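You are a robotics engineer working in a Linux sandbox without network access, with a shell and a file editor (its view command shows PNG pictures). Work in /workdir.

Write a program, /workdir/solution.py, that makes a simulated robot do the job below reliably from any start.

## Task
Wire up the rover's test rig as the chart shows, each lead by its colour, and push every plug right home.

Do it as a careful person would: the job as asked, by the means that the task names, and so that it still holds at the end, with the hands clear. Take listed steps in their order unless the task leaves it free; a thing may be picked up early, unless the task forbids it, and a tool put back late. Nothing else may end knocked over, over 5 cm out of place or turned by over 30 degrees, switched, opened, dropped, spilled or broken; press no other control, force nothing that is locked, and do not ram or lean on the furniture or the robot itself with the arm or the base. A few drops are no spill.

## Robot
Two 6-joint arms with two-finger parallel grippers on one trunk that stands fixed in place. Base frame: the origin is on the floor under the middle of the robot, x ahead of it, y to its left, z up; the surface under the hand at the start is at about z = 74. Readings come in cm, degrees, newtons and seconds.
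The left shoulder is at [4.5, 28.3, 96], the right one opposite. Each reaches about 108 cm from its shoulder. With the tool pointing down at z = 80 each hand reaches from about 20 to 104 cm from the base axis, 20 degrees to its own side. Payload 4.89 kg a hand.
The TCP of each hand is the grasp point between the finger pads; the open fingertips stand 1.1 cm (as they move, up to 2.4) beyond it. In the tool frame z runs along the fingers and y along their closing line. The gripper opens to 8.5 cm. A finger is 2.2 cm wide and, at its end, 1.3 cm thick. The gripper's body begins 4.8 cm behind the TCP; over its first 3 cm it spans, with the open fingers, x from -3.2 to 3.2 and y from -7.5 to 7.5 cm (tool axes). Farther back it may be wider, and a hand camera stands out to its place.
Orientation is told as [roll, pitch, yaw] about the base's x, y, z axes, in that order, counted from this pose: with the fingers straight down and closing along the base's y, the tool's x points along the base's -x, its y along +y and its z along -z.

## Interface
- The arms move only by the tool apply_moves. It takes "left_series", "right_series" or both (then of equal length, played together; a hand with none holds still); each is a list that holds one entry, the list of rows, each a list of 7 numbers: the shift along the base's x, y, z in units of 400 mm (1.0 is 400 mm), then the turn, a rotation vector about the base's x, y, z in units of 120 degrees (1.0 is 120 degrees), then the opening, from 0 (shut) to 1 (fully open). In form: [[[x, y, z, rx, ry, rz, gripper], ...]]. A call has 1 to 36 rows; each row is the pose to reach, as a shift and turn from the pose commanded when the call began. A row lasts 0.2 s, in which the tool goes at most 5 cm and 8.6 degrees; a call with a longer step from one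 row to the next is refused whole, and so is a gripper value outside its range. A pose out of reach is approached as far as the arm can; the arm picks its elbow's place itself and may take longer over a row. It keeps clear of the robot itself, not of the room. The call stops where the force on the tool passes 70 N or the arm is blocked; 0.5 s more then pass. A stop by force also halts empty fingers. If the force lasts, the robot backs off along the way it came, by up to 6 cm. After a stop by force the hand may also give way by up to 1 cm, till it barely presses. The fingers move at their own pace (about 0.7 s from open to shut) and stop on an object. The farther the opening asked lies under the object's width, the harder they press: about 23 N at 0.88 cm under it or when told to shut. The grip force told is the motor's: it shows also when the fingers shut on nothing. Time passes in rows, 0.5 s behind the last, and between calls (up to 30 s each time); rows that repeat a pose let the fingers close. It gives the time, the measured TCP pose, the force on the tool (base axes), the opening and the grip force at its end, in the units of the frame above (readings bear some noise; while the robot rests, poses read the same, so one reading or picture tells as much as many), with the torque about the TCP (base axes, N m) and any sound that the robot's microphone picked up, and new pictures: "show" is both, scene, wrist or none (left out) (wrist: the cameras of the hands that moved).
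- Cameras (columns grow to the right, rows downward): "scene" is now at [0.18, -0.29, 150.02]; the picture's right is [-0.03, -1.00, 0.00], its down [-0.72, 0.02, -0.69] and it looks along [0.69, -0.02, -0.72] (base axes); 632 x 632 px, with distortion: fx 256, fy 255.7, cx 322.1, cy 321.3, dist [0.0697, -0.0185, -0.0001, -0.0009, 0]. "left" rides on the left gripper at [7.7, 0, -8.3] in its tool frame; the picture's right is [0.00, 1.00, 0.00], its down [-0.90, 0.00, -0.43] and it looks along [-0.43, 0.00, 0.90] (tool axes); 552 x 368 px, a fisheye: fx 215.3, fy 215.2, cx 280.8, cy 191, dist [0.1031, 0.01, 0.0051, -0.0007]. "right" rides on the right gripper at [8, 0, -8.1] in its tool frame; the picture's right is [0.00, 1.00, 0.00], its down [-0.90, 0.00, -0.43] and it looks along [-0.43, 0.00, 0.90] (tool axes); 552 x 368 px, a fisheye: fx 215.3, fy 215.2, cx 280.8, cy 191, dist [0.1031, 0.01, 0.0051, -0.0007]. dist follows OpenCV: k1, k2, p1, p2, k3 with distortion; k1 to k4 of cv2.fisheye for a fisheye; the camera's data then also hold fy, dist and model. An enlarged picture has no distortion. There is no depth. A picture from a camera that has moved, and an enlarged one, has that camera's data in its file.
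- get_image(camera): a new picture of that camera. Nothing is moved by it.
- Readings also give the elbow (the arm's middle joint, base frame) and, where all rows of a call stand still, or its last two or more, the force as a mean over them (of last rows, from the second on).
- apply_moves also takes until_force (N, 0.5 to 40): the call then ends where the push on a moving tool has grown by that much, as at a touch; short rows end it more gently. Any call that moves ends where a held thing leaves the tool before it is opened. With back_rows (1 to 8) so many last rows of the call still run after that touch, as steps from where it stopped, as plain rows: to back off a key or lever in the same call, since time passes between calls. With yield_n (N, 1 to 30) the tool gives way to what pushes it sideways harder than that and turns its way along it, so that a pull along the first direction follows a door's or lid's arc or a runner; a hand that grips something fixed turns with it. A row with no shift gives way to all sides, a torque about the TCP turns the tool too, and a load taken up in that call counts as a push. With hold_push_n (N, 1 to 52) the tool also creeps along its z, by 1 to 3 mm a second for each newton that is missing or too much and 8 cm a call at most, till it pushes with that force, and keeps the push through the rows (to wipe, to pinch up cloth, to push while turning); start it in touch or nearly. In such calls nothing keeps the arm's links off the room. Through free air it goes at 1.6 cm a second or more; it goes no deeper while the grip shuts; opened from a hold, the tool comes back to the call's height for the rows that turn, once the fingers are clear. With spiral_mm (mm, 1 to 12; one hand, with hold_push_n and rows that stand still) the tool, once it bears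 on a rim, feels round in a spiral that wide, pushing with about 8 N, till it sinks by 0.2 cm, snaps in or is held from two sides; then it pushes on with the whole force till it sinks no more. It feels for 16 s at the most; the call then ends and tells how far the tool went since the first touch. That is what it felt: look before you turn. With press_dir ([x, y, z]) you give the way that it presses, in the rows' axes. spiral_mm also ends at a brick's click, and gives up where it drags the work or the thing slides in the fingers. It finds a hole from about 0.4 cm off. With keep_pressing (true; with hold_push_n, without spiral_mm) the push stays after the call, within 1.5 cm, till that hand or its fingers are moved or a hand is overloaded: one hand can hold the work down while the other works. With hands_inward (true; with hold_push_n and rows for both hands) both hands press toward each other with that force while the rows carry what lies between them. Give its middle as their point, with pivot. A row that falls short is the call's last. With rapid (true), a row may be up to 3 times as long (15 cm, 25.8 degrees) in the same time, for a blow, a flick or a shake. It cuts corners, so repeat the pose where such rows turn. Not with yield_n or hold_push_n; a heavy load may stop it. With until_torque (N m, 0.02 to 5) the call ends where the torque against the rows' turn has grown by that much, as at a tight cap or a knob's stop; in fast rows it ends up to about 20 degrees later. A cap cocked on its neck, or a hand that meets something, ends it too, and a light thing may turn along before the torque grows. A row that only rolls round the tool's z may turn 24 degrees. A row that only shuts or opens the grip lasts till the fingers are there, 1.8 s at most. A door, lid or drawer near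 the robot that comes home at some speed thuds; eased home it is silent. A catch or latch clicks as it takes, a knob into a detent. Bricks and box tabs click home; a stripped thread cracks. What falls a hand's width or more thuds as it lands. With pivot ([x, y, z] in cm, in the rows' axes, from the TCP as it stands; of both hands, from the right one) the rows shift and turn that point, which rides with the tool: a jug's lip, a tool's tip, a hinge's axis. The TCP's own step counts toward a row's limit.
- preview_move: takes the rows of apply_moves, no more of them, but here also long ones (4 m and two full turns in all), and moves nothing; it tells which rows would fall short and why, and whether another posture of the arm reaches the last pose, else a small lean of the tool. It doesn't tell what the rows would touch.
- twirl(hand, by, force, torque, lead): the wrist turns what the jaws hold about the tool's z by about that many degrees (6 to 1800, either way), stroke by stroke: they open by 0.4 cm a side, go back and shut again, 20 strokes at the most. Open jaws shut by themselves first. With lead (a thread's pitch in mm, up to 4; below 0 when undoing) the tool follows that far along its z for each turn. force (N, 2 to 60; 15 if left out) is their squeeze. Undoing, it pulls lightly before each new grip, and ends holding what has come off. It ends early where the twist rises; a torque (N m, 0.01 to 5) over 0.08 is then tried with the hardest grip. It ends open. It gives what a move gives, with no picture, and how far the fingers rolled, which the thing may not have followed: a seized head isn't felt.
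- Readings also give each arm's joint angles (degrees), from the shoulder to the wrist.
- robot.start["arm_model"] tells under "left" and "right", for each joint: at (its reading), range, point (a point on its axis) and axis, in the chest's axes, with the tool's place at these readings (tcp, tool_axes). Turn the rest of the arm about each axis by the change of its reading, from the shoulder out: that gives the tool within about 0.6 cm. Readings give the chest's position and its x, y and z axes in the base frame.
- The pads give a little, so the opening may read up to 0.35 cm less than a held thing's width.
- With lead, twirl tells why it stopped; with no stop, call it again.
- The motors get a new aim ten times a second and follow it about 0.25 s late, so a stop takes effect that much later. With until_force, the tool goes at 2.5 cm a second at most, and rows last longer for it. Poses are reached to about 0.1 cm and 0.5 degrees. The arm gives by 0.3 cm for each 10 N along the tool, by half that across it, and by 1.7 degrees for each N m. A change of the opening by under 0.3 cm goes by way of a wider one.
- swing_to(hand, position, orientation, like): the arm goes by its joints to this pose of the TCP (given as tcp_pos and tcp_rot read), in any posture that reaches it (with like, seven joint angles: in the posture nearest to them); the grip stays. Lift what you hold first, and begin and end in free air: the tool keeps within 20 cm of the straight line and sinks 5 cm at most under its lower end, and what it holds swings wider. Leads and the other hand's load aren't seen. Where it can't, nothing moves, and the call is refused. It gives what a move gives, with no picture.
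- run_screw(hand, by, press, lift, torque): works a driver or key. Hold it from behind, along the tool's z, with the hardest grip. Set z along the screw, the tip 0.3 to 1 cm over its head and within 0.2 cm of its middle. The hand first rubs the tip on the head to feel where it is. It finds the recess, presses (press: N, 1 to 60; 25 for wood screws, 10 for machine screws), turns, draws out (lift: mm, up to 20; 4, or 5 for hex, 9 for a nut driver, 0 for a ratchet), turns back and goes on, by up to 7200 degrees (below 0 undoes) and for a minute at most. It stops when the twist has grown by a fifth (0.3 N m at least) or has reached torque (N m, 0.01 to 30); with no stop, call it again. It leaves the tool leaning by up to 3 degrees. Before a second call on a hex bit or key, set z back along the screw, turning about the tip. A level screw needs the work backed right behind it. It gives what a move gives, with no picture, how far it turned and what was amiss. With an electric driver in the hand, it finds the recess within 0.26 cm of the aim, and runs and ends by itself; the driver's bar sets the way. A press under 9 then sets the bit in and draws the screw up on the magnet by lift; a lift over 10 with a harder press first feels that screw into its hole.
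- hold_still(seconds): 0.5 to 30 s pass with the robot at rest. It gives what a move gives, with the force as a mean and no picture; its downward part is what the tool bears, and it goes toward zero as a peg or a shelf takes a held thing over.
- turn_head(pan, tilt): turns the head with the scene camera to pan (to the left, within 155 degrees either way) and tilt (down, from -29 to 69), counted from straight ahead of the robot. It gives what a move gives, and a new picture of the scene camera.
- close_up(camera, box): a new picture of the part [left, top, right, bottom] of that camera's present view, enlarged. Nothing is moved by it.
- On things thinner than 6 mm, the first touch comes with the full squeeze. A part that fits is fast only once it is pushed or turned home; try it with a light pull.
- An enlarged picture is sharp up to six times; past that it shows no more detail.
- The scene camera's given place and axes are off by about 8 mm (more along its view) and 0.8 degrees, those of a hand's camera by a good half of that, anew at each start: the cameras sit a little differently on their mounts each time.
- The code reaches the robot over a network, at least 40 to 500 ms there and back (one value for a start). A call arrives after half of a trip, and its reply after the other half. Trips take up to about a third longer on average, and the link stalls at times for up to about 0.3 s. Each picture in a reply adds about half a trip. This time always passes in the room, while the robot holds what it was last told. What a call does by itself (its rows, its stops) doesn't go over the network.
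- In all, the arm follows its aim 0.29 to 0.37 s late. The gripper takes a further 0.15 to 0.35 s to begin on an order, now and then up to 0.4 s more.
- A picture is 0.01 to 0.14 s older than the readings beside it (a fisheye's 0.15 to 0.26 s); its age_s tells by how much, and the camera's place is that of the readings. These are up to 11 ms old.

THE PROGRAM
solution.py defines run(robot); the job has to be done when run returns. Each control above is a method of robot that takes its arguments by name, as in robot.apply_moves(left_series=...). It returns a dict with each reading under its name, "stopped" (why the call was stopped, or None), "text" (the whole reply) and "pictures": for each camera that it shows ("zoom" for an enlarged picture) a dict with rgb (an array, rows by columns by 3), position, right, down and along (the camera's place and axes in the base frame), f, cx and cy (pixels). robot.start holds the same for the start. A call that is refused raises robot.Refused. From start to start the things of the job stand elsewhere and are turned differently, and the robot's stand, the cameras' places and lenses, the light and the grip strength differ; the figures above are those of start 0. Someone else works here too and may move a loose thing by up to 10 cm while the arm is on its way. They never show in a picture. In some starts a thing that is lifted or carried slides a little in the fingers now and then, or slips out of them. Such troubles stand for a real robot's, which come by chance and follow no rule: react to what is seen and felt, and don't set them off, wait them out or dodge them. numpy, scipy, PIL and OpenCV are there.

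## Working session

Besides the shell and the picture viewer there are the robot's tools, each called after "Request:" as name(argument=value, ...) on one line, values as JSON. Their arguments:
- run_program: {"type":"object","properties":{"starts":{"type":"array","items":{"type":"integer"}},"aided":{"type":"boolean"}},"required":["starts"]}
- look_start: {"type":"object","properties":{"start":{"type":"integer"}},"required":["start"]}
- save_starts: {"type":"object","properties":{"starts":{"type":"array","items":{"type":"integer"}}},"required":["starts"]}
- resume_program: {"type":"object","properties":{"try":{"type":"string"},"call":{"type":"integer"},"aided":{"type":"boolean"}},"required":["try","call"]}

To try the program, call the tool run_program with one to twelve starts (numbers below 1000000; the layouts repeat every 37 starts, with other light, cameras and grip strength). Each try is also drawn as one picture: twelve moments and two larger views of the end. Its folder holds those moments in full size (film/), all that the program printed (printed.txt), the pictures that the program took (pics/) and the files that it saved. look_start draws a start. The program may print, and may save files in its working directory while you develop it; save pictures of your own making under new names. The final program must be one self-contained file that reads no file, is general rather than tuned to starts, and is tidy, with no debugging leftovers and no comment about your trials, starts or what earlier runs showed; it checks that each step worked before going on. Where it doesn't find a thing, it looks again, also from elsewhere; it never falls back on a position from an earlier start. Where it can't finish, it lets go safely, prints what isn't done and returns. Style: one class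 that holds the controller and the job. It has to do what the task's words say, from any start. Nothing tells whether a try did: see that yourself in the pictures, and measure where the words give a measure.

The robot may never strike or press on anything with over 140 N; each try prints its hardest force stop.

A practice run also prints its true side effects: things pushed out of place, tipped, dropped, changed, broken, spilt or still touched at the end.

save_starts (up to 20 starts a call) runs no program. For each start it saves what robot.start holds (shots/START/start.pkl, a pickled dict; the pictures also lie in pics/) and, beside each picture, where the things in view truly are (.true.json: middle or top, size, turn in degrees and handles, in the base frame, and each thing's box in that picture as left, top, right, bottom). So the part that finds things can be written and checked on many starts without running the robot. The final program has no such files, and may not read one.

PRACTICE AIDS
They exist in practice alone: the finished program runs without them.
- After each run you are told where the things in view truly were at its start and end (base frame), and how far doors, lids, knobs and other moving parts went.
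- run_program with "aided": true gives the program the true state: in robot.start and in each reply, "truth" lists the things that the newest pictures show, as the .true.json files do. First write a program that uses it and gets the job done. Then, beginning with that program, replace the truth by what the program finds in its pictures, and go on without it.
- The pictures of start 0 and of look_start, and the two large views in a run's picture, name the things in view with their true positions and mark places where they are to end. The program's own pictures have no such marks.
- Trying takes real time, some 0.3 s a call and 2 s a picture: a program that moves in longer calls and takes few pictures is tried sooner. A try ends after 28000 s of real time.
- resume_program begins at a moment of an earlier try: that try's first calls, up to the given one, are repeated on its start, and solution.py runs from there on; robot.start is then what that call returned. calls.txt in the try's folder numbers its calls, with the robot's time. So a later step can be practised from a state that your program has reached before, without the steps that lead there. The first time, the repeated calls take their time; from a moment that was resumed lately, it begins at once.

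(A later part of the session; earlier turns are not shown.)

```bash
cd /workdir/dev; cat see.py
```

```text
def hsv(rgb, grey):
    """Hue, saturation and brightness in a light in which the table, of the given colour, is neutral and 1 bright."""
    return cv2.split(cv2.cvtColor(((rgb + 2.0) / grey).astype(np.float32), cv2.COLOR_RGB2HSV))


def paint(hue, saturation, value, colour):
    """How surely each pixel shows a coloured lead."""
    middle, spread, half = PAINT[colour]
    return (ramp(abs((hue - middle + 180) % 360 - 180), spread, 0.65 * spread)
            * ramp(saturation, half - 0.16, half + 0.16) * ramp(value, 0.12, 0.25)).astype(np.float32)


def disc(radius):
    return cv2.getStructuringElement(cv2.MORPH_ELLIPSE, (2 * int(radius + 0.5) + 1,) * 2)


def plan_view(view, low, high, cell):
    """The table between two corners as seen from above, with maps of each lead and of its cable alone."""
    low = np.asarray(low, float)
    grid = points(np.arange(low[0], high[0], cell)[:, None], np.arange(low[1], high[1], cell), BODY[2])
    pixels = project(view, np.minimum(grid, [-0.8, np.inf, np.inf]))
    rgb = sample(view['rgb'], pixels)
    seen = np.pad((inside(view, pixels) & (grid[..., 0] < -0.8))[1:-1, 1:-1], 1)
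    grey = np.median(rgb[seen] if seen.any() else rgb[0], axis=0) + 2.0
    hue, saturation, value = hsv(rgb, grey)
    tint = {colour: paint(hue, saturation, value, colour) * seen for colour in PAINT}
    table = cv2.resize(np.where((saturation < 0.25) & (value > 0.5), value, 1).astype(np.float32), None,
                       fx=cell / 0.25, fy=cell / 0.25, interpolation=cv2.INTER_AREA)
    level = np.maximum(percentile_filter(table, 55, 25), cv2.morphologyEx(table, cv2.MORPH_OPEN, disc(6)))
    pale = ramp(saturation, 0.28, 0.16) * seen
    bright = value / cv2.resize(level, value.shape[::-1])
    tint['white'] = (pale * ramp(bright, 1.05, 1.25)).astype(np.float32)
    thin = lambda image: cv2.morphologyEx(image, cv2.MORPH_TOPHAT, disc(0.4 / cell))
    cable = {colour: thin(tint[colour]) for colour in PAINT}
    cable['white'] = (pale * ramp(bright, 0.95, 1.1) * ramp(thin(bright), 0.12, 0.28)).astype(np.float32)
    return dict(tint=tint, cable=cable, seen=seen, grid=grid, low=low, cell=cell, grey=grey, eye=view['position'])


def cell_of(plan, places):
    """Row and column at which points show in a plan view."""
    rays = np.asarray(places, float) - plan['eye']
    flat = plan['eye'] + rays * (BODY[2] - plan['eye'][2]) / rays[..., 2:]
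    return (flat[..., :2] - plan['low']) / plan['cell']


def read(plan, image, places):
    """What one of a plan view's maps holds at these points."""
    cells = cell_of(plan, places)[..., ::-1]
    return sample(image.astype(np.float32), cells.reshape(-1, cells.shape[-2], 2)).reshape(cells.shape[:-1])


def zone(along, across, height, step=0.1):
    """Points that fill a level rectangle."""
    return points(np.arange(along[0], along[1] + 0.01, step)[:, None], np.arange(across[0], across[1] + 0.01, step),
                  height).reshape(-1, 3)


def put(shape, place, yaw):
    """Points turned by a yaw and set over a place on the table."""
    return shape @ turn(yaw=yaw).T + np.asarray(place) * [1, 1, 0]


def plug_masks(plan, place, yaw, origin, size):
    """Where a level plug's body, strain relief, first piece of cable and top show in a part of a plan view."""
    angles = np.arange(12) * np.pi / 6
    ring = lambda x, r, z=0.0: points(x, r * np.cos(angles), z + r * np.sin(angles))
    body = np.vstack([CORNERS * (BODY - 0.1 * (1 - axis)) for axis in np.eye(3)])
    parts = (body, np.vstack([ring(-1.5, 0.42), ring(-2.5, 0.3)]), np.vstack([ring(-2.5, 0.19), ring(-3.6, 0.19, -0.1)]),
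             body[body[:, 2] > 0])
    masks = np.zeros((4, *size), np.uint8)
    for mask, part in zip(masks, parts):
        corners = cell_of(plan, put(part + place[2] * UP, place, yaw)) - origin
        cv2.fillConvexPoly(mask, cv2.convexHull(np.int32(np.round(corners[:, ::-1] * 16))), 1, shift=4)
    return masks


def match_plug(plan, tint, colour, around, reach, yaws):
    """The lying plug that best explains a colour's map near a place."""
    cell = plan['cell']
    pad, span = int(4.2 / cell), int(reach / cell)
    middle = cell_of(plan, around)
    patch = cv2.getRectSubPix(tint, (2 * (pad + span) + 1,) * 2, tuple(middle[::-1]))
    best = dict(score=-np.inf)
    for yaw in yaws:
        masks = plug_masks(plan, around, yaw, middle - pad, (2 * pad + 1,) * 2)
        body, whole = masks[3 if colour == 'white' else 0], masks.max(0)  # white sides are as dull as the table
        tail, ring = whole - masks[0], cv2.dilate(masks[:2].max(0), disc(0.4 / cell)) * (1 - whole)
        kernel = 0.75 * body / body.sum() + 0.25 * tail / max(tail.sum(), 1) - 0.7 * ring / ring.sum()
        score = cv2.matchTemplate(patch, kernel.astype(np.float32), cv2.TM_CCORR)
        if score.max() > best['score']:
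            top = np.array(np.unravel_index(np.argmax(score), score.shape))
            best = dict(score=float(score.max()), colour=colour, yaw=(yaw + 180.0) % 360 - 180,
                        place=around + points(*(top - span) * cell, 0))
    return best


def foreign(plan, colour):
    """Where a plan view shows leads of any other colour."""
    return np.max([tint for other, tint in plan['tint'].items() if other != colour], axis=0)


def find_plugs(plan, colour, seated):
    """The plugs of one colour in a plan view, but for those in the given sockets, the surest first."""
    tint, tried, found = plan['tint'][colour], np.ones(plan['seen'].shape, np.uint8), []
    for socket in seated.intersection(CHART[colour]):
        tint = tint * (1 - cv2.dilate(plug_masks(plan, seat(socket), 0, 0, tint.shape)[:2].max(0), disc(0.2 / plan['cell'])))
    hidden = cv2.dilate(foreign(plan, colour), disc(0.12 / plan['cell']))
    tint = np.maximum(tint, np.minimum(cv2.morphologyEx(tint, cv2.MORPH_CLOSE, disc(0.6 / plan['cell'])), 0.8 * hidden))
    while len(found) < 2 and np.count_nonzero(tried == 0) * plan['cell']**2 < 25:
        blobs = cv2.blur(tint, (int(1.7 / plan['cell']) | 1,) * 2) * tried
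        i, j = np.unravel_index(np.argmax(blobs), blobs.shape)
        if blobs[i, j] < 0.4:
            break
        cv2.circle(tried, (int(j), int(i)), int(1.1 / plan['cell']), 0, -1)
        plug = match_plug(plan, tint, colour, plan['grid'][i, j], 1.3, range(0, 360, 12))
        plug = match_plug(plan, tint, colour, plug['place'], 0.4, plug['yaw'] + np.arange(-9, 10, 3))
        if plug['score'] > 0.42:
            found.append(plug)
            tint *= 1 - plug_masks(plan, plug['place'], plug['yaw'], 0, tint.shape).max(0)
    return sorted(found, key=lambda plug: -plug['score'])


def plug_edges():
    """Points on a plug's outline as seen from behind and above: core point, direction, outward side and radius."""
    r = 0.13
    x, y, z = BODY - r
    edges = [[x, v, z, *LEFT, 1, 0, 1, r] for v in np.linspace(-0.7, 0.7, 12)]
    for side in (-1, 1):
        edges += [[u, side * y, z, *AHEAD, 0, side, 0, r] for u in np.linspace(-1.3, 1.3, 7)]
        edges += [[-x, side * y, w, *UP, 0, side, 0, r] for w in np.linspace(-0.45, 0.45, 4)]
        edges += [[-x, side * v, -z, *LEFT, -1, 0, -1, r] for v in np.linspace(0.5, 0.75, 5)]
        edges += [[-1.5 - u, 0, 0, *AHEAD, 0, side, 0, 0.42 - 0.12 * u] for u in np.linspace(0.45, 0.95, 5)]
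        edges += [[-2.5, side * v, -np.sqrt(0.09 - v * v), *LEFT, -1, 0, -1, 0] for v in (0.23, 0.25)]
    return np.array(edges, float)


def edge_image(view, colour, grey):
    """Each pixel's brightness and how surely it has a lead's colour."""
    rgb = cv2.GaussianBlur(view['rgb'].astype(np.float32), (0, 0), 1.0)
    hue, saturation, value = hsv(rgb, grey)
    own = ramp(saturation, 0.45, 0.25) if colour == 'white' else paint(hue, saturation, value, colour)
    return np.dstack([np.log(rgb @ [0.3, 0.55, 0.15] + 4), own]).astype(np.float32)


def outline_fit(view, image, colour, places, axes):
    """For many poses of a plug, how much of its outline lies on edges of the picture."""
    edges = plug_edges()
    core, along, outward = (edges[:, k:k + 3] @ axes.transpose(0, 2, 1) for k in (0, 3, 6))
    core = core + places[:, None]
    normal = np.cross(along, core - view['position'])
    normal *= (np.sign((normal * outward).sum(-1)) / np.linalg.norm(normal, axis=-1))[..., None]
    rim = project(view, core + normal * edges[:, 9:])
    slope = project(view, core + normal * (edges[:, 9:] + 0.1)) - rim
    deep, within, without, far = (sample(image, rim + share * slope) for share in (-1, -0.25, 0.25, 1))
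    step = np.tanh(abs(within - without)[..., 0] / 0.16)
    contrast = step if colour == 'white' else (deep - far)[..., 1]
    return (deep[..., 1] * (0.6 * step + 0.4 * contrast)).mean(1)


def fit_plug(view, colour, grey, place, axes, spread, pivot=0.0):
    """Refine a plug's pose on a picture. spread tells how far it may be off: along its own axes, then about them,
    turning round a pivot so far ahead of its middle."""
    image = edge_image(view, colour, grey)
    random = np.random.default_rng(0)
    free = np.array(spread) > 0
    count = 60 * 2**free.sum()
    pool = np.vstack([np.zeros(6), random.normal(size=(5 * count, 6)) * random.uniform(0.15, 1.2, (5 * count, 1))])
    for scale in (0.3, 0.2, 0.12, 0.07, 0.04, 0.02, 0):
        change = pool * spread
        turned = axes @ Rotation.from_rotvec(change[:, 3:], degrees=True).as_matrix()
        places = place + change[:, :3] @ axes.T + pivot * (axes[:, 0] - turned[:, :, 0])
        fit = outline_fit(view, image, colour, places, turned)
        order = np.argsort(0.03 * np.log1p(4 * (pool[:, free]**2).sum(1)) - fit)
        best = pool[order[:1 + int(0.1 * count * scale)]]
        pool = np.vstack([best, best[random.integers(len(best), size=count)] + scale * random.normal(size=(count, 6))])
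    return dict(place=places[order[0]], axes=turned[order[0]], change=change[order[0]], fit=float(fit[order[0]]))


def socket_response(view, socket, reach, cell):
    """How well a socket's outline fits at each place of the face around the expected one."""
    half = np.array(MOUTH[LEAD[socket]]) / 2
    pad, span = int(0.85 / cell), int(reach / cell)
    u, v = np.meshgrid(*[np.arange(-pad, pad + 1) * cell] * 2)
    depth = np.hypot(u, v) - half[0] if half[0] == half[1] else np.maximum(abs(u) - half[0], abs(v) - half[1])
    kernel = depth * np.exp(-0.5 * (depth / max(0.04, 1.2 * cell))**2)
    kernel /= np.where(kernel > 0, kernel[kernel > 0].sum(), -kernel[kernel < 0].sum())
    steps = np.arange(-pad - span, pad + span + 1) * cell
    pixels = project(view, mouth(socket) + points(0, steps, steps[:, None]))
    face = np.log(sample(view['rgb'], pixels).astype(np.float32) @ np.float32([0.3, 0.55, 0.15]) + 8)
    return cv2.matchTemplate(face, kernel.astype(np.float32), cv2.TM_CCORR)


def find_socket(view, socket, reach, least=0.25):
    """Where a view shows an empty socket's middle, or None."""
    cell = 0.02
    score = socket_response(view, socket, reach, cell)
    top = peak(score)
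    if top is None or score.max() < least:
        return None
    up, along = (top - len(score) // 2) * cell
    return mouth(socket) + [0, along, up]


def find_sockets(view, reach, least):
    """The pixels of the sockets in a view whose camera may be off by so much."""
    shown = [socket for socket in SOCKETS if inside(view, project(view, mouth(socket)), 25)]
    cell, best = 0.06, (0.0, view)
    for depth in np.arange(-reach, reach + 0.1, 0.4) if shown else []:
        moved = dict(view, position=view['position'] + depth * AHEAD)
        score = cv2.blur(sum(np.clip(cv2.dilate(socket_response(moved, socket, reach, cell), np.ones((3, 3))), 0, 0.6)
                             for socket in shown), (3, 3))
        if score.max() > best[0]:
            up, along = (np.array(np.unravel_index(np.argmax(score), score.shape)) - len(score) // 2) * cell
            best = (score.max(), dict(view, position=moved['position'] - [0, along, up]))
    found = {socket: find_socket(best[1], socket, 0.3, least) for socket in shown}
    return {socket: project(best[1], place) for socket, place in found.items() if place is not None}


def spot_rig(view):
    """The rig's rough pose (x, y, z, yaw) from its orange controller and azure camera unit, or None."""
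    cell, best = 0.5, (1.5, None)

    def mean(image, x0, x1, y0, y1):
        blurred = cv2.blur(image.astype(np.float32), (int((y1 - y0) / cell), int((x1 - x0) / cell)))
        return np.roll(blurred, (-round((x0 + x1) / 2 / cell), -round((y0 + y1) / 2 / cell)), (0, 1))

    for yaw in range(-24, 25, 3):
        grid = points(np.arange(50, 125, cell)[:, None], np.arange(-60, 60, cell), TABLE_Z) @ turn(yaw=yaw).T
        r, g, b = np.moveaxis(sample(view['rgb'], project(view, grid)).astype(np.float32) + 6, -1, 0)
        orange = ramp(np.log(r / b), 0.6, 1.0) * (r > 1.25 * g) * (g > 1.15 * b)
        azure = ramp(np.log(b / r), 0.1, 0.35)
        score = (mean(orange, 0, 2, -10, 10) + mean(orange, 0, 7, -10, 10) - mean(orange, -2, 0, -10, 10)
                 - mean(orange, 0, 4, -13, -10) - mean(orange, 0, 4, 10, 13) + mean(azure, 0, 5, 11.5, 17.5))
        if score.max() > best[0]:
            best = (score.max(), np.r_[grid[np.unravel_index(np.argmax(score), score.shape)], yaw])
    return best[1]


def around(plan, plug, maps):
    """Maps of the leads in a plan view, with a loose plug itself taken out."""
    body = cv2.dilate(plug_masks(plan, plug['place'], plug['yaw'], 0, plan['seen'].shape).max(0), disc(0.2 / plan['cell']))
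    return {colour: image * (1 - body) if colour == plug['colour'] else image for colour, image in plan[maps].items()}


def cables_at(plan, plug):
    """For each lead, how many cm of its cable lie on a plug, and how many where the fingers come down."""
    area = lambda image, shape: read(plan, image, put(shape, plug['place'], plug['yaw'])).sum() * 0.01 / 0.38
    top, side = zone((-1.3, 1.3), (-0.7, 0.7), 1.35), zone((-1.4, 3.6), (1.1, 3.2), 1.2)
    return {colour: np.array([area(cable, top), area(cable, side) + area(cable, side * [1, -1, 1])])
            for colour, cable in around(plan, plug, 'cable').items()}


def way_in(plan, plug, spurn):
    """The nearest place, in a plug's own axes, where shut fingers can come down to its top without meeting a lead."""
    leads = [*around(plan, plug, 'cable').values(), *(around(plan, plug, 'tint')[colour] for colour in PAINT)]
    offsets = zone((-1.5, 2.5), (-3, 3), 0, 0.25)
    fingers = put(offsets[:, None] + zone((-1.4, 1.4), (-1.6, 1.6), 1.7), plug['place'], plug['yaw'])
    cost = (read(plan, np.max(leads, axis=0), fingers).mean(1) + 0.008 * np.linalg.norm(offsets, axis=1)
            + 0.008 * np.maximum(-offsets[:, 0], 0) + ramp(fingers[..., 0].max(1), -0.6, 0))
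    return offsets[np.argmin(cost + 0.01 * offsets @ spurn)]


def trace_cable(plan, plug):
    """Points half a cm apart along a loose plug's cable, each with the yaw that leads back to the plug."""
    own, hidden = plan['tint'][plug['colour']], foreign(plan, plug['colour'])
    image = np.maximum(cv2.blur(own, (int(0.3 / plan['cell']) | 1,) * 2), 0.4 * hidden)
    courses = [(0.0, [(put(np.array([-2.5, 0, 0.65]), plug['place'], plug['yaw']), plug['yaw'])])]
    bends = np.arange(-18, 19, 3)
    for step in range(22):
        longer = []
        for score, course in courses:
            place, yaw = course[-1]
            angles = np.radians(yaw + bends)
            ends = points(place[0] - 0.5 * np.cos(angles), place[1] - 0.5 * np.sin(angles), max(0.2, 0.6 - 0.05 * step))
            gains = read(plan, image, ends) - (bends / 30)**2
            longer += [(score + gain, course + [(end, yaw + bend)]) for gain, end, bend in zip(gains, ends, bends)]
        courses = sorted(longer, key=lambda entry: -entry[0])[:25]
    return courses[0][1]


def chance_of_cover(place, yaw, socket, drift):
    """How likely the plug in a socket and its cable, which drifts aside by so much within 16 cm of the face, get in
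    the way of grasping a plug that lies at this place and yaw."""
    back = np.arange(0, 20, 0.5)
    course = points(-back, SOCKETS[socket] + drift * np.interp(back, [5, 8, 10, 16, 20], [0, 0.12, 0.28, 1, 1.5]), 0)
    local = abs((course - np.asarray(place)[..., None, :]) @ turn(yaw=yaw))
    clear = np.maximum(local[..., 0] - 1.8, local[..., 1] - np.interp(back, [3, 4.5, 8, 14], [3.3, 2.6, 2.2, 1.3]))
    return np.max(0.5 - 0.5 * np.tanh(clear / np.interp(back, [6, 10, 16], [0.6, 1.2, 3])), axis=-1)


def room_at_face(place, yaw):
    """How far the fingers stay from the rig when they grasp a plug at this place and yaw."""
    return -place[0] - 1.6 * abs(np.cos(np.radians(yaw))) - 4.4 * abs(np.sin(np.radians(yaw)))


def distance(plug, other):
    return np.linalg.norm(plug['place'] - other['place'])


def crowds(other, plug, seated):
    """Whether another plug, or the stiff end of a seated one's cable, is where the fingers have to go."""
    shape = np.vstack([zone((-2.0, 2.0), (-0.8, 0.8), 0, 0.4), zone((-4.0 if seated else -2.0, -2.0), (0, 0), 0, 0.4)])
    local = abs((put(shape, other['place'], other['yaw']) - plug['place']) @ turn(yaw=plug['yaw']))
    return np.any((local[:, 0] < 1.2) & (local[:, 1] < 2.6))
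```

```bash
cd /workdir/dev; sed -n 1,300p job.py
```

```text
class Wiring:
    """Plugs each lead of the test rig into the two sockets that the chart gives for its colour."""

    def __init__(self, robot):
        self.robot = robot
        self.state = dict(robot.start)
        self.grip = {hand: 1.0 for hand in SIDE}
        self.heard = ''
        self.rig = np.zeros(4)
        self.mount = {camera: np.zeros(6) for camera in ('left', 'right', 'scene')}
        self.lens = {camera: self.as_view(picture) for camera, picture in robot.start['pictures'].items()}
        self.eye = {}
        for hand in SIDE:
            place, axes = self.pose(hand)
            self.eye[hand] = ((self.lens[hand]['position'] - place) @ axes, self.lens[hand]['axes'] @ axes)
        self.sightings = []
        self.grey = {}
        self.table = None
        self.bight = {}
        self.plugs = {}
        self.seated = set()
        self.doubtful = set()
        self.failures = dict.fromkeys(SOCKETS, 0)
        self.random = np.random.default_rng(0)

    # Moving

    def in_rig(self, place):
        return (np.asarray(place, float) - self.rig[:3]) @ turn(yaw=self.rig[3])

    def pose(self, hand):
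        axes = turn(yaw=-self.rig[3]) @ turn(*self.state[hand + '_tcp_rot']) @ DOWNWARD
        return self.in_rig(self.state[hand + '_tcp_pos']), axes

    def gap(self, hand):
        return self.state[hand + '_finger_gap']

    def force(self, hand):
        return np.array(self.state[hand + '_contact_force']) @ turn(yaw=self.rig[3])

    def reach_left(self, hand, place, axes):
        """By how much a hand could reach beyond this pose."""
        axis = np.add(self.robot.start['arm_model'][hand]['point'][0], self.robot.start['chest position'])
        return REACH - np.linalg.norm((place - WRIST * axes[:, 2] - self.in_rig(axis))[..., :2], axis=-1)

    def choose_hand(self, *poses):
        """The hand and the least lean that reach all these (place, yaw) pairs, or None."""
        for lean in (0, 7, 14):
            spare = {hand: min(self.reach_left(hand, place, tool_axes(yaw, lean)) for place, yaw in poses)
                     for hand in SIDE}
            if max(spare.values()) > 0:
                return max(spare, key=spare.get), lean
        return None

    def play(self, hand, rows, **options):
        """Play rows of shift, turn and opening; tell whether they ran to their end."""
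        to_base = turn(yaw=self.rig[3])
        for first in range(0, len(rows), 36):
            part = np.array(rows[first:first + 36], float)
            before = np.array(rows[first - 1], float) if first else np.zeros(7)
            spin = Rotation.from_rotvec(part[:, 3:6], degrees=True) * Rotation.from_rotvec(-before[3:6], degrees=True)
            part[:, :3] = (part[:, :3] - before[:3]) @ to_base.T / 40
            part[:, 3:6] = spin.as_rotvec(degrees=True) @ to_base.T / 120
            reply = self.robot.apply_moves(**{hand + '_series': [part.tolist()]}, **options)
            self.state.update(reply)
            sounds = ''.join(line for line in reply['text'].split('\n') if line.startswith('heard'))
            self.heard += sounds
            if 'pop' in sounds:
                self.doubtful |= self.seated
            if reply['stopped']:
                return False
        return True

    def move(self, hand, *path, axes=None, gap=None, step=3.0, rest=0, **options):
        """Go through the points of a path in straight lines, turning to the given axes on its longest leg."""
        place, now = self.pose(hand)
        if gap is not None:
            self.grip[hand] = gap / 8.5
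        spin = np.zeros(3) if axes is None else Rotation.from_matrix(axes @ now.T).as_rotvec(degrees=True)
        corners = np.array([place, *(path or [place])], float) - place
        legs = np.diff(corners, axis=0)
        turning = int(np.argmax(np.linalg.norm(legs * [1, 1, 0.01], axis=1)))
        rows = []
        for k, leg in enumerate(legs):
            count = np.ceil(max(1, np.linalg.norm(leg) / step, np.linalg.norm(spin) / 7 * (k == turning)))
            rows += [[*(corners[k] + share * leg), *(spin * np.clip(k - turning + share, 0, 1)), self.grip[hand]]
                     for share in np.arange(1, count + 1) / count]
        return self.play(hand, rows + rows[-1:] * rest, **options)

    def shift(self, hand, by, **options):
        return self.move(hand, self.pose(hand)[0] + by, **options)

    def settle(self, hand, place, axes):
        """Take out what a move has left undone; tell whether the hand is there."""
        for _ in range(3):
            now, now_axes = self.pose(hand)
            miss = np.linalg.norm(place - now)
            if miss > 1.5 or (miss < 0.04 and Rotation.from_matrix(axes @ now_axes.T).magnitude() < 0.008):
                break
            self.move(hand, place, axes=axes, step=0.5, rest=1)
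        return np.linalg.norm(place - self.pose(hand)[0]) < 0.2

    def travel(self, hand, place, axes, height=10.0, **options):
        """Go to a pose, keeping at least so high over the table on the way."""
        ends = [end + (height - end[2]) * UP for end in (self.pose(hand)[0], place) if end[2] < height - 0.1]
        return self.move(hand, *ends, place, axes=axes, **options)

    def park(self, hand):
        place = self.in_rig([52.0, 46.0 * SIDE[hand], TABLE_Z + 26])
        if np.linalg.norm(place - self.pose(hand)[0]) > 2:
            self.travel(hand, place, tool_axes(), height=14, step=4.5)

    def take_hand(self, hand):
        """Leave the space over the table to one hand."""
        for other in SIDE:
            if other != hand:
                self.park(other)

    # Looking

    @staticmethod
    def as_view(picture):
        u, _, v = np.linalg.svd(np.array([picture['right'], picture['down'], picture['along']], float))
        return dict(picture, axes=u @ v, position=np.array(picture['position'], float))

    def close_up(self, camera, places):
        """An enlarged picture that holds the given points, in the base frame and with the camera's given pose."""
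        lens = from_rig(self.lens[camera], self.rig)
        if camera in SIDE:
            (place, axes), (offset, own) = self.pose(camera), self.eye[camera]
            lens.update(position=place + axes @ offset, axes=own @ axes.T)
        pixels = project(remount(lens, self.mount[camera]), places)
        size = np.array(lens['rgb'].shape[1::-1])
        low = np.clip(pixels.min(0), 0, size - 30)
        high = np.clip(pixels.max(0), low + 30, size)
        reply = self.robot.close_up(camera=camera, box=[int(edge) for edge in (*low, *high)])
        return self.as_view(reply['pictures']['zoom'])

    def look(self, camera, places):
        return from_rig(remount(self.close_up(camera, places), self.mount[camera]), self.rig)

    def look_at_grip(self, hand):
        place, axes = self.pose(hand)
        return self.look(hand, place + np.array([[-4.2, 0, -1], [3.2, 0, 2.3], [0, 2.4, 2], [0, -2.4, 2]]) @ axes.T)

    # Finding the rig

    def find_rig(self):
        """Find the rig, then measure it together with the way each camera sits on its mount."""
        for pan in (None, 0, 25, -25):
            if pan is not None:
                self.lens['scene'] = self.as_view(self.robot.turn_head(pan=pan, tilt=45)['pictures']['scene'])
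            rig = spot_rig(self.as_view(self.robot.get_image(camera='scene')['pictures']['scene']))
            if rig is not None:
                self.rig, self.sightings = rig, []
                if all(self.calibrate(hand) for hand in SIDE):
                    self.sight('scene', [mouth('GPS unit') + 4 * LEFT, mouth('12 V unit') - 4 * LEFT], 3.6, 0.08)
                    return True
        return False

    def calibrate(self, hand):
        side, seen = SIDE[hand], 0
        offset, own = self.eye[hand]
        for along, roll, pitch, yaw, away in ((2, 0, -30, 0, 22), (2, 0, -20, -30, 19), (2, 22, -15, 0, 19),
                                              (8, 0, -38, 0, 18), (12, 0, -5, 0, 18), (18, -22, -20, 25, 20)):
            axes = turn(roll * side, pitch, yaw * side) @ DOWNWARD
            right, down, ahead = own @ axes.T
            target = np.array([0, along * side, SOCKET_Z])
            self.travel(hand, target - away * ahead - axes @ offset, axes, height=8, rest=2)
            seen += self.sight(hand, target + 0.55 * away * np.array([right, -right, down, -down]), 1.2 if seen else 3.2)
        self.park(hand)
        return seen >= 4

    def sight(self, camera, places, reach, least=0.25):
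        """Find sockets in a new picture, and fit the rig's pose and the cameras' mounts to all that were seen."""
        picture = self.close_up(camera, places)
        found = find_sockets(from_rig(remount(picture, self.mount[camera]), self.rig), reach, least)
        if len(found) < (4 if reach > 1.5 else 2):
            return False
        self.sightings.append((camera, picture, np.array([mouth(s) for s in found]), np.array(list(found.values()))))
        split = lambda x: dict(zip(self.mount, x[4:].reshape(-1, 6)))

        def misfit(x):
            errors = [(project(from_rig(remount(view, split(x)[name]), x[:4]), mouths) - pixels).ravel()
                      for name, view, mouths, pixels in self.sightings]
            return np.concatenate(errors + [0.5 * x[4:], [0.3 * (x[2] - TABLE_Z)]])

        rough = least_squares(misfit, np.concatenate([self.rig, *self.mount.values()])).x
        fitted = least_squares(misfit, rough, loss='cauchy', f_scale=0.7).x
        self.rig, self.mount = fitted[:4], split(fitted)
        return True

    # Finding the plugs

    def survey(self):
        """Map the table from the head, with both hands out of the way, and tell each empty socket its plug."""
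        self.take_hand(None)
        view = self.look('scene', points([0, 0, -26, -26], [34, -42, 34, -42], 0))
        self.table = plan_view(view, (-33, -48), (0, 40), 0.125)
        self.plugs = {}
        for colour, cable in self.table['cable'].items():
            weight = cable * np.exp(-self.table['grid'][..., 0] / 4) * (cable > 0.6) + 1e-9
            self.bight[colour] = np.average(self.table['grid'][..., 1], weights=weight)
            found = find_plugs(self.table, colour, self.seated)
            if sum(plug['score'] > 0.6 for plug in found) > len(self.empty(colour)):
                for socket in self.seated.intersection(CHART[colour]):
                    self.inspect(socket)
            self.pair_up(colour, found)

    def search(self, colour):
        """Look for a lead's loose plugs with the hands, from over each part of the table."""
        found = []
        for along in (22, 6, -12, -30):
            middle = np.array([-13.0, along, 0])
            hand, lean = self.choose_hand((middle, 0)) or (None, 0)
            if hand:
                self.take_hand(hand)
                self.travel(hand, middle + [5, 0, 22], tool_axes(0, lean), gap=8.5, step=4.5, rest=2)
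                view = self.look(hand, put(zone((-15, 13), (-15, 15), 0, 2), middle, 0))
                plan = plan_view(view, middle[:2] - [20, 16], middle[:2] + [13, 16], 0.1)
                found += find_plugs(plan, colour, self.seated)
        found.sort(key=lambda plug: -plug['score'])
        self.pair_up(colour, found[:1] + [plug for plug in found if distance(plug, found[0]) > 1.5])

    def empty(self, colour):
        return [socket for socket in CHART[colour] if socket not in self.seated]

    def loose(self):
        return [socket for socket in self.plugs if socket not in self.seated]

    def pair_up(self, colour, found):
        """Share a lead's loose plugs out among its empty sockets, so that it doesn't cross itself."""
        self.plugs.update({socket: dict(colour=colour, place=seat(socket), yaw=0.0)
                           for socket in CHART[colour] if socket in self.seated})
        sockets = self.empty(colour)
        found = sorted(found[:len(sockets)], key=lambda plug: -plug['place'][1])
        if len(found) == 1:
            sockets.sort(key=lambda socket: abs(SOCKETS[socket] - found[0]['place'][1]))
        self.plugs.update(zip(sockets, found))

    # Planning. A cable that is laid over a loose plug, or a plug close beside it, keeps the fingers from it.

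    def hemmed_in(self, socket):
        """Whether the rig or another plug leaves the fingers no room at this socket's loose plug."""
        plug = self.plugs[socket]
        return (room_at_face(plug['place'], plug['yaw']) < 0
                or any(crowds(other, plug, name in self.seated) for name, other in self.plugs.items() if name != socket))

    def harm(self, socket, plug):
        """How badly the lead from this socket, once it is plugged in, is likely to bar the way to a loose plug."""
        bight = self.bight[LEAD[socket]] - SOCKETS[socket]
        other = self.plugs.get(PARTNER[socket], self.plugs[socket])['place'][1] - SOCKETS[socket]
        drift = 0.14 * bight + 0.17 * other if PARTNER[socket] in self.seated else 0.5 * bight - 0.36 * other
        return chance_of_cover(plug['place'], plug['yaw'], socket, drift) * np.interp(plug['place'][0], [-9, -7], [0.3, 1])

    def trouble(self, socket):
        """What speaks against plugging this socket's plug in next."""
        plug = self.plugs[socket]
        cost = sum(self.harm(socket, self.plugs[name]) for name in self.loose() if name != socket)
        if PARTNER[socket] in self.loose():  # the other end swings round, and is pushed along if this one comes its way
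            other, shift = self.plugs[PARTNER[socket]], SOCKETS[socket] - plug['place'][1]
            cost += 0.2 + 0.5 * ramp(room_at_face(other['place'], other['yaw'] - 2.2 * shift), 3, 0)
            cost += 0.15 * max(shift * np.sign(other['place'][1] - plug['place'][1]), 0)
        for colour, (on_top, beside) in cables_at(self.table, plug).items():
            cost += (0.3 * ramp(on_top, 0.2, 0.7) + 0.03 * ramp(beside, 0.4, 1.5)) * (len(self.empty(colour)) > 0)
        unseen = PARTNER[socket] not in self.plugs
        return cost + 0.1 * self.hemmed_in(socket) + 0.5 * unseen + 0.1 * max(self.failures[socket] - 1, 0)

    def free_spot(self, socket, yaw, hand, lean):
        """A clear place on the table for this socket's plug, within this hand's reach and one's for the socket."""
        plug = self.plugs[socket]
        spots = zone((-20, -7), (-40, 32), BODY[2], 1.0)
        clutter = np.max(list(around(self.table, plug, 'tint').values()), axis=0)
        room = zone((-2.5, 3.0), (-3.2, 3.2), 0.4, 0.2) @ turn(yaw=yaw).T
        cost = 12 * read(self.table, clutter, spots[:, None] * [1, 1, 0] + room).mean(1)
        cost += 0.04 * np.linalg.norm(spots - plug['place'], axis=1) + 0.02 * np.linalg.norm(spots - seat(socket), axis=1)
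        cost += 10 * (self.reach_left(hand, spots, tool_axes(yaw, lean)) < 0)
        cost += 2 * np.array([self.choose_hand((spot, yaw), (seat(socket), 0)) is None for spot in spots])
        if PARTNER[socket] in self.plugs:
            apart = spots - self.plugs[PARTNER[socket]]['place']
            cost += 0.5 * np.maximum(np.linalg.norm(apart, axis=1) - 26, 0)
            cost += ramp(apart[:, 1] * np.sign(SOCKETS[socket] - SOCKETS[PARTNER[socket]]), 5, 0)
        return spots[np.argmin(cost)]

    # Handling a plug

    def hover(self, hand, lean, socket):
        """Look at a loose plug from close above and note how it lies now. Gives the plan view and if it shows the plug."""
        self.take_hand(hand)
        for _ in range(3):
            plug = self.plugs[socket]
            yaw = facing(plug['yaw'])
            self.travel(hand, plug['place'] + 8.5 * UP, tool_axes(yaw, lean), height=9, gap=OPEN, step=4.5, rest=2)
            view = self.look(hand, put(points([4, -13, 0, 0], [0, 0, 7.5, -7.5], 0), plug['place'], yaw))
            plan = plan_view(view, plug['place'][:2] - 14, plug['place'][:2] + 14, 0.06)
            self.grey[hand] = plan['grey']
            found = min(find_plugs(plan, plug['colour'], self.seated), key=lambda one: distance(one, plug), default=None)
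            if found is None or distance(found, plug) > 4:
                break
```

```bash
cd /workdir/dev; sed -n 300,600p job.py
```

```text
                break
            self.plugs[socket] = found
            if distance(found, plug) < 1.2 and abs(facing(found['yaw']) - yaw) < 20:
                self.refine(hand, found, view, [0.2, 0.2, 0, 0, 0, 4])
                return plan, True
        return plan, False

    def refine(self, hand, plug, view, spread):
        """Measure a lying plug's place and yaw on its outline, if the view shows it from behind."""
        if facing(plug['yaw']) == plug['yaw']:
            fit = fit_plug(view, plug['colour'], self.grey[hand], plug['place'], turn(yaw=plug['yaw']), spread)
            if fit['fit'] > 0.45:
                plug.update(place=fit['place'], yaw=plug['yaw'] + fit['change'][5])

    def lower(self, hand, place, axes, clearance, gap):
        """Bring the fingertips down over a point till they are so high above the table. Tell whether they got there."""
        goal = tips_at(place, axes, clearance)
        if self.pose(hand)[0][2] > goal[2] + 2:
            self.travel(hand, goal + 2.8 * UP, axes, height=min(self.pose(hand)[0][2], 9), gap=gap, step=2)
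            self.settle(hand, goal + 2.8 * UP, axes)
        self.move(hand, goal, axes=axes, gap=gap, step=0.4, until_force=4)
        if np.linalg.norm(self.pose(hand)[0] - goal) > 0.45:
            self.let_go(hand, gap)
            return False
        return True

    def pinch(self, hand, place, axes, clearance, gap=OPEN):
        """Shut the fingers round a point, with their tips so high above the table."""
        return self.lower(hand, place, axes, clearance, gap) and self.move(hand, gap=0)

    def holds(self, hand):
        return 1.55 < self.gap(hand) < 2.05

    def let_go(self, hand, gap=OPEN):
        """Open the fingers and lift them clear, giving way to a cable that hangs on them till it drops off."""
        self.move(hand, gap=gap)
        for _ in range(4):
            self.shift(hand, (12 - self.pose(hand)[0][2]) * UP, step=0.5, rest=2, until_force=3)
            pull = self.force(hand) * [1, 1, 0]
            if np.linalg.norm(pull) > 2:
                self.shift(hand, 2 * pull / np.linalg.norm(pull), step=0.4, until_force=3)
            elif self.pose(hand)[0][2] > 11:
                break

    def lay_down(self, hand, place, axes):
        """Carry the held plug over a place, lower it till it touches the table and let go."""
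        self.travel(hand, place * [1, 1, 0] + 6.5 * UP, axes, height=6.5, step=0.5, until_force=6)
        self.move(hand, tips_at(place, axes, 0.15)[2] * UP + self.pose(hand)[0] * [1, 1, 0], step=0.3, until_force=3)
        self.let_go(hand)

    def topple(self, hand, lean, socket):
        """Lay a plug that was grasped on its edge down flat."""
        spot = self.free_spot(socket, 0, hand, lean)
        self.travel(hand, spot + 6 * UP, tool_axes(0, lean), height=6.5, step=0.5, until_force=6)
        self.move(hand, axes=turn(roll=-46 * SIDE[hand]) @ tool_axes(0, lean))
        self.shift(hand, -6 * UP, step=0.4, until_force=3)
        self.shift(hand, 0.5 * UP)
        self.move(hand, gap=2.4)
        self.shift(hand, 4 * UP - 5 * self.pose(hand)[1][:, 2])

    def tow(self, hand, lean, socket, plan):
        """Draw a plug that can't be grasped back by its own cable."""
        plug = self.plugs[socket]
        own, others = plan['tint'][plug['colour']], foreign(plan, plug['colour'])
        fingers = zone((-1.2, 1.2), (-1.9, 1.9), 0)
        flanks, between = fingers[abs(fingers[:, 1]) > 0.6], fingers[abs(fingers[:, 1]) < 0.8]
        choices = []
        for k, (place, yaw) in list(enumerate(trace_cable(plan, plug)))[3:]:
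            on = lambda image, shape: read(plan, image, put(shape + place[2] * UP, place, yaw)).mean()
            cost = (10 * on(others, between) + 5 * on(others, fingers) + 5 * on(own, flanks) + ramp(place[0], -6, -4)
                    + 2 * (1 - on(own, zone((-1, 1), (0, 0), 0))) + 0.04 * k
                    + 4 * any(crowds(self.plugs[name], dict(place=place, yaw=yaw), True) for name in self.seated))
            choices.append((cost + 0.2 * self.failures[socket] * self.random.random(), k, place, yaw))
        _, _, place, yaw = min(choices)
        if self.pinch(hand, place, tool_axes(facing(yaw), lean), 0.06, gap=1.1):
            if self.gap(hand) > 0.1:
                here, axes = self.pose(hand)
                swing = -np.clip(facing(yaw) / 2, -25, 25)
                goal = here - 5.5 * turn(yaw=facing(yaw) + swing)[:, 0]
                self.move(hand, here + 0.5 * UP, goal + 0.5 * UP, axes=turn(yaw=swing) @ axes, step=0.4, until_force=4)
            self.let_go(hand, gap=1.4)

    def brush(self, hand, lean, socket, plan):
        """Come down beside the cables that run over a plug, and push them aside with the backs of the opening fingers."""
        plug, tries, height = self.plugs[socket], self.failures[socket], 2 * BODY[2] + 0.12
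        offset = turn(yaw=plug['yaw']) @ way_in(plan, plug, min(tries, 3) * self.random.uniform(-1, 1, 3))
        middle, axes = grip_on(plug, lean)
        self.move(hand, gap=0)
        if not self.lower(hand, middle + offset, axes, height, 0):
            return False
        self.move(hand, tips_at(middle, axes, height), gap=0, step=0.3, until_force=4)
        self.move(hand, gap=OPEN)
        self.refine(hand, plug, self.look_at_grip(hand), [0.5, 0.4, 0, 0, 0, 8])
        middle, axes = grip_on(plug, lean)
        self.settle(hand, tips_at(middle, axes, height), axes)
        return True

    def grasp(self, hand, lean, socket):
        """Take a loose plug by its body, and give how it sits in the fingers. If that fails, free it for later."""
        plan, seen = self.hover(hand, lean, socket)
        plug, tries = self.plugs[socket], self.failures[socket]
        if not seen or self.hemmed_in(socket) != (tries % 4 == 3):
            if seen or tries:
                self.tow(hand, lean, socket, plan)
            return None
        tangled = np.max(list(cables_at(plan, plug).values())) > 0.3
        if tangled and not self.brush(hand, lean, socket, plan):
            return None
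        if not self.pinch(hand, *grip_on(plug, lean), 0.48 if tangled else 0.14):
            return None
        place, axes = self.pose(hand)
        held = ((plug['place'] - place) @ axes * [1, 0, 1], tool_axes(0, lean).T)
        if 1.05 < self.gap(hand) <= 1.55:
            self.topple(hand, lean, socket)
            return None
        if self.holds(hand) and facing(plug['yaw']) == plug['yaw']:
            view = self.look_at_grip(hand)
            held = self.refit(hand, plug['colour'], held, view)
            if tangled:
                plan = plan_view(view, plug['place'][:2] - 6, plug['place'][:2] + 6, 0.06)
                held = held if max(lengths[0] for lengths in cables_at(plan, plug).values()) < 0.8 else None
        if not held or not self.holds(hand):
            self.let_go(hand)
            return None
        if tangled:
            back = place + 0.3 * UP - 2.5 * turn(yaw=plug['yaw'])[:, 0]
            self.move(hand, place + 0.3 * UP, back, step=0.4, until_force=3)
        return held

    def draw_back(self, socket):
        """Tow a loose plug away from the rig."""
        hand, lean = self.choose_hand((self.plugs[socket]['place'], facing(self.plugs[socket]['yaw']))) or (None, 0)
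        if hand:
            plan, seen = self.hover(hand, lean, socket)
            if seen:
                self.tow(hand, lean, socket, plan)

    def fetch(self, socket):
        """Take a loose plug to its socket, or to a better place if it can't go there at once. Tell if it is home."""
        lying = (self.plugs[socket]['place'], facing(self.plugs[socket]['yaw']))
        direct = self.choose_hand(lying, (seat(socket), 0))
        hand, lean = direct or self.choose_hand(lying) or (None, 0)
        held = hand and self.grasp(hand, lean, socket)
        if not held:
            return False
        plug, axes = self.plugs[socket], self.pose(hand)[1]
        yaw = 0 if facing(plug['yaw']) == plug['yaw'] else np.copysign(80, plug['yaw'])
        if direct and not yaw and self.insert(hand, socket, held):
            return True
        if self.holds(hand):
            self.lay_down(hand, self.free_spot(socket, yaw, hand, lean), turn(yaw=yaw - plug['yaw']) @ axes)
        else:
            self.let_go(hand)
        return False

    # Plugging in

    def refit(self, hand, colour, held, view):
        """How the plug sits in the fingers now, given how it sat before: its place and axes in the tool's frame."""
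        place, axes = self.pose(hand)
        expected = (place + axes @ held[0], axes @ held[1])
        fit = fit_plug(view, colour, self.grey[hand], *expected, [0.2, 0.15, 0, 0, 0, 0])
        slid = fit_plug(view, colour, self.grey[hand], *expected, [0.5, 0.12, 0.6, 0, 22, 0])
        if slid['fit'] > fit['fit'] + 0.08 or abs(fit['change'][0]) > 0.3:
            fit = slid
        return ((fit['place'] - place) @ axes, axes.T @ fit['axes']) if fit['fit'] > 0.45 else None

    def insert(self, hand, socket, held):
        """Carry the held plug to its socket and push it home. If that fails, the plug stays clear of the socket."""
        colour, target = LEAD[socket], mouth(socket)
        before = lambda gap: target - (BODY[0] + TIP[colour] + gap) * AHEAD - held[1].T @ held[0]
        if not self.travel(hand, before(1.6), held[1].T, height=6.7, step=0.5, until_force=6):
            return False
        for attempt in range(4):
            self.settle(hand, before(1.6), held[1].T)
            view = self.look_at_grip(hand)
            held = self.holds(hand) and self.refit(hand, colour, held, view)
            if not held or not -0.15 < held[1][2, 0] < 0.5:
                return False
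            seen = find_socket(view, socket, 0.45)
            if seen is not None:
                target = mouth(socket) + (seen - mouth(socket)) * [0, 1, 0.5]
            gap = 0.4 if attempt else 0.3
            self.move(hand, before(gap), axes=held[1].T, step=0.5, until_force=8)
            if not self.settle(hand, before(gap), held[1].T):
                return False
            self.heard = ''
            if attempt:
                ahead = turn(yaw=self.rig[3]) @ AHEAD
                self.move(hand, rest=2, hold_push_n=17, spiral_mm=5, press_dir=ahead.tolist())
            else:
                self.move(hand, before(-TIP[colour] - 0.5), step=0.15, until_force=16)
            place, axes = self.pose(hand)
            depth = (place + axes @ (held[0] + held[1][:, 0] * (BODY[0] + TIP[colour])))[0]
            if ('snap' in self.heard or depth > 0.55) and self.press_home(hand):
                self.let_go(hand)
                return True
            self.shift(hand, -1.8 * AHEAD, step=0.3)
            self.move(hand, before(1.6), axes=held[1].T, step=0.5)
        return False

    def press_home(self, hand):
        """Push the held plug against its stop, harder till it snaps in, and take the load off it. Tell if it snapped."""
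        for push in (20, 26, 32):
            snapped = 'snap' in self.heard
            self.shift(hand, 1.5 * AHEAD, step=0.1, until_force=max(4, push + min(self.force(hand)[0], 0)))
            for _ in range(2):
                if np.linalg.norm(self.force(hand)) > 2.5:
                    self.shift(hand, self.force(hand) * [0.015, 0.015, 0.025], rest=1)
            if snapped:
                break
        return 'snap' in self.heard

    def inspect(self, socket):
        """Look at a plug in its socket. Unless it is plainly home, push it again, and at last take it out."""
        hand, lean = self.choose_hand((seat(socket), 0))
        self.take_hand(hand)
        for attempt in range(3):
            self.travel(hand, seat(socket) + [-2.5, 0, 6.5], tool_axes(0, 28), height=11, gap=OPEN, step=4.5, rest=2)
            view = self.look(hand, seat(socket) + points([2.5, -6, 0, 0], [0, 0, 3.5, -3.5], 0))
            fit = fit_plug(view, LEAD[socket], self.grey.get(hand, self.table['grey']), seat(socket), np.eye(3),
                           [0.4, 0.12, 0.05, 0, 6, 5], pivot=BODY[0])
            depth, pitch, yaw = fit['change'][[0, 4, 5]]
            if fit['fit'] < 0.4:
                break
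            if depth > -0.28 and max(abs(pitch), abs(yaw)) < 6.5 and socket not in self.doubtful:
                return True
            self.doubtful.discard(socket)
            self.heard = ''
            if not self.pinch(hand, (fit['place'] + seat(socket)) / 2, tool_axes(0, lean), fit['place'][2] - 0.5):
                continue
            if attempt < 2:
                nose, (place, axes) = mouth(socket) + depth * AHEAD, self.pose(hand)
                level = turn(pitch=-pitch * (abs(pitch) > 5))
                self.move(hand, nose + level @ (place - nose), axes=level @ axes, step=0.1)
                self.press_home(hand)
                self.let_go(hand)
            else:
                self.shift(hand, -3 * AHEAD, step=0.2, until_force=30)
                self.lay_down(hand, self.free_spot(socket, 0, hand, lean), tool_axes(0, lean))
        self.seated.discard(socket)
        return False

    # The job

    def wire(self):
        for _ in range(60):
            self.survey()
            if not self.loose():
                for colour in filter(self.empty, CHART):
                    self.search(colour)
            socket = min((socket for socket in self.loose() if self.failures[socket] < 12), key=self.trouble, default=None)
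            if socket is None:
                if all([self.inspect(socket) for socket in SOCKETS if socket in self.seated]):
                    return
                continue
            barred = [name for name in self.loose() if name != socket and self.failures[name] < 2
                      and self.harm(socket, self.plugs[name]) > 0.65]
            if barred:
                self.draw_back(barred[0])
                self.failures[barred[0]] += 1
            elif self.fetch(socket):
                self.seated.add(socket)
            else:
                self.failures[socket] += 1

    def do_job(self):
        try:
            self.take_hand(None)
            if self.find_rig():
                self.wire()
            else:
                print('The rig was not found.')
        except self.robot.Refused as refusal:
            print('A move was refused:', refusal)
        for hand in SIDE:
            if self.grip[hand] == 0:
                self.shift(hand, (2.6 - self.pose(hand)[0][2]) * UP, step=0.4, until_force=3)
                self.let_go(hand)
            self.park(hand)
        missing = [f'{LEAD[socket]} lead in {socket}' for socket in SOCKETS if socket not in self.seated]
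        print('Not done: ' + ', '.join(missing) if missing else 'All ten plugs are home.')


def run(robot):
    Wiring(robot).do_job()
```

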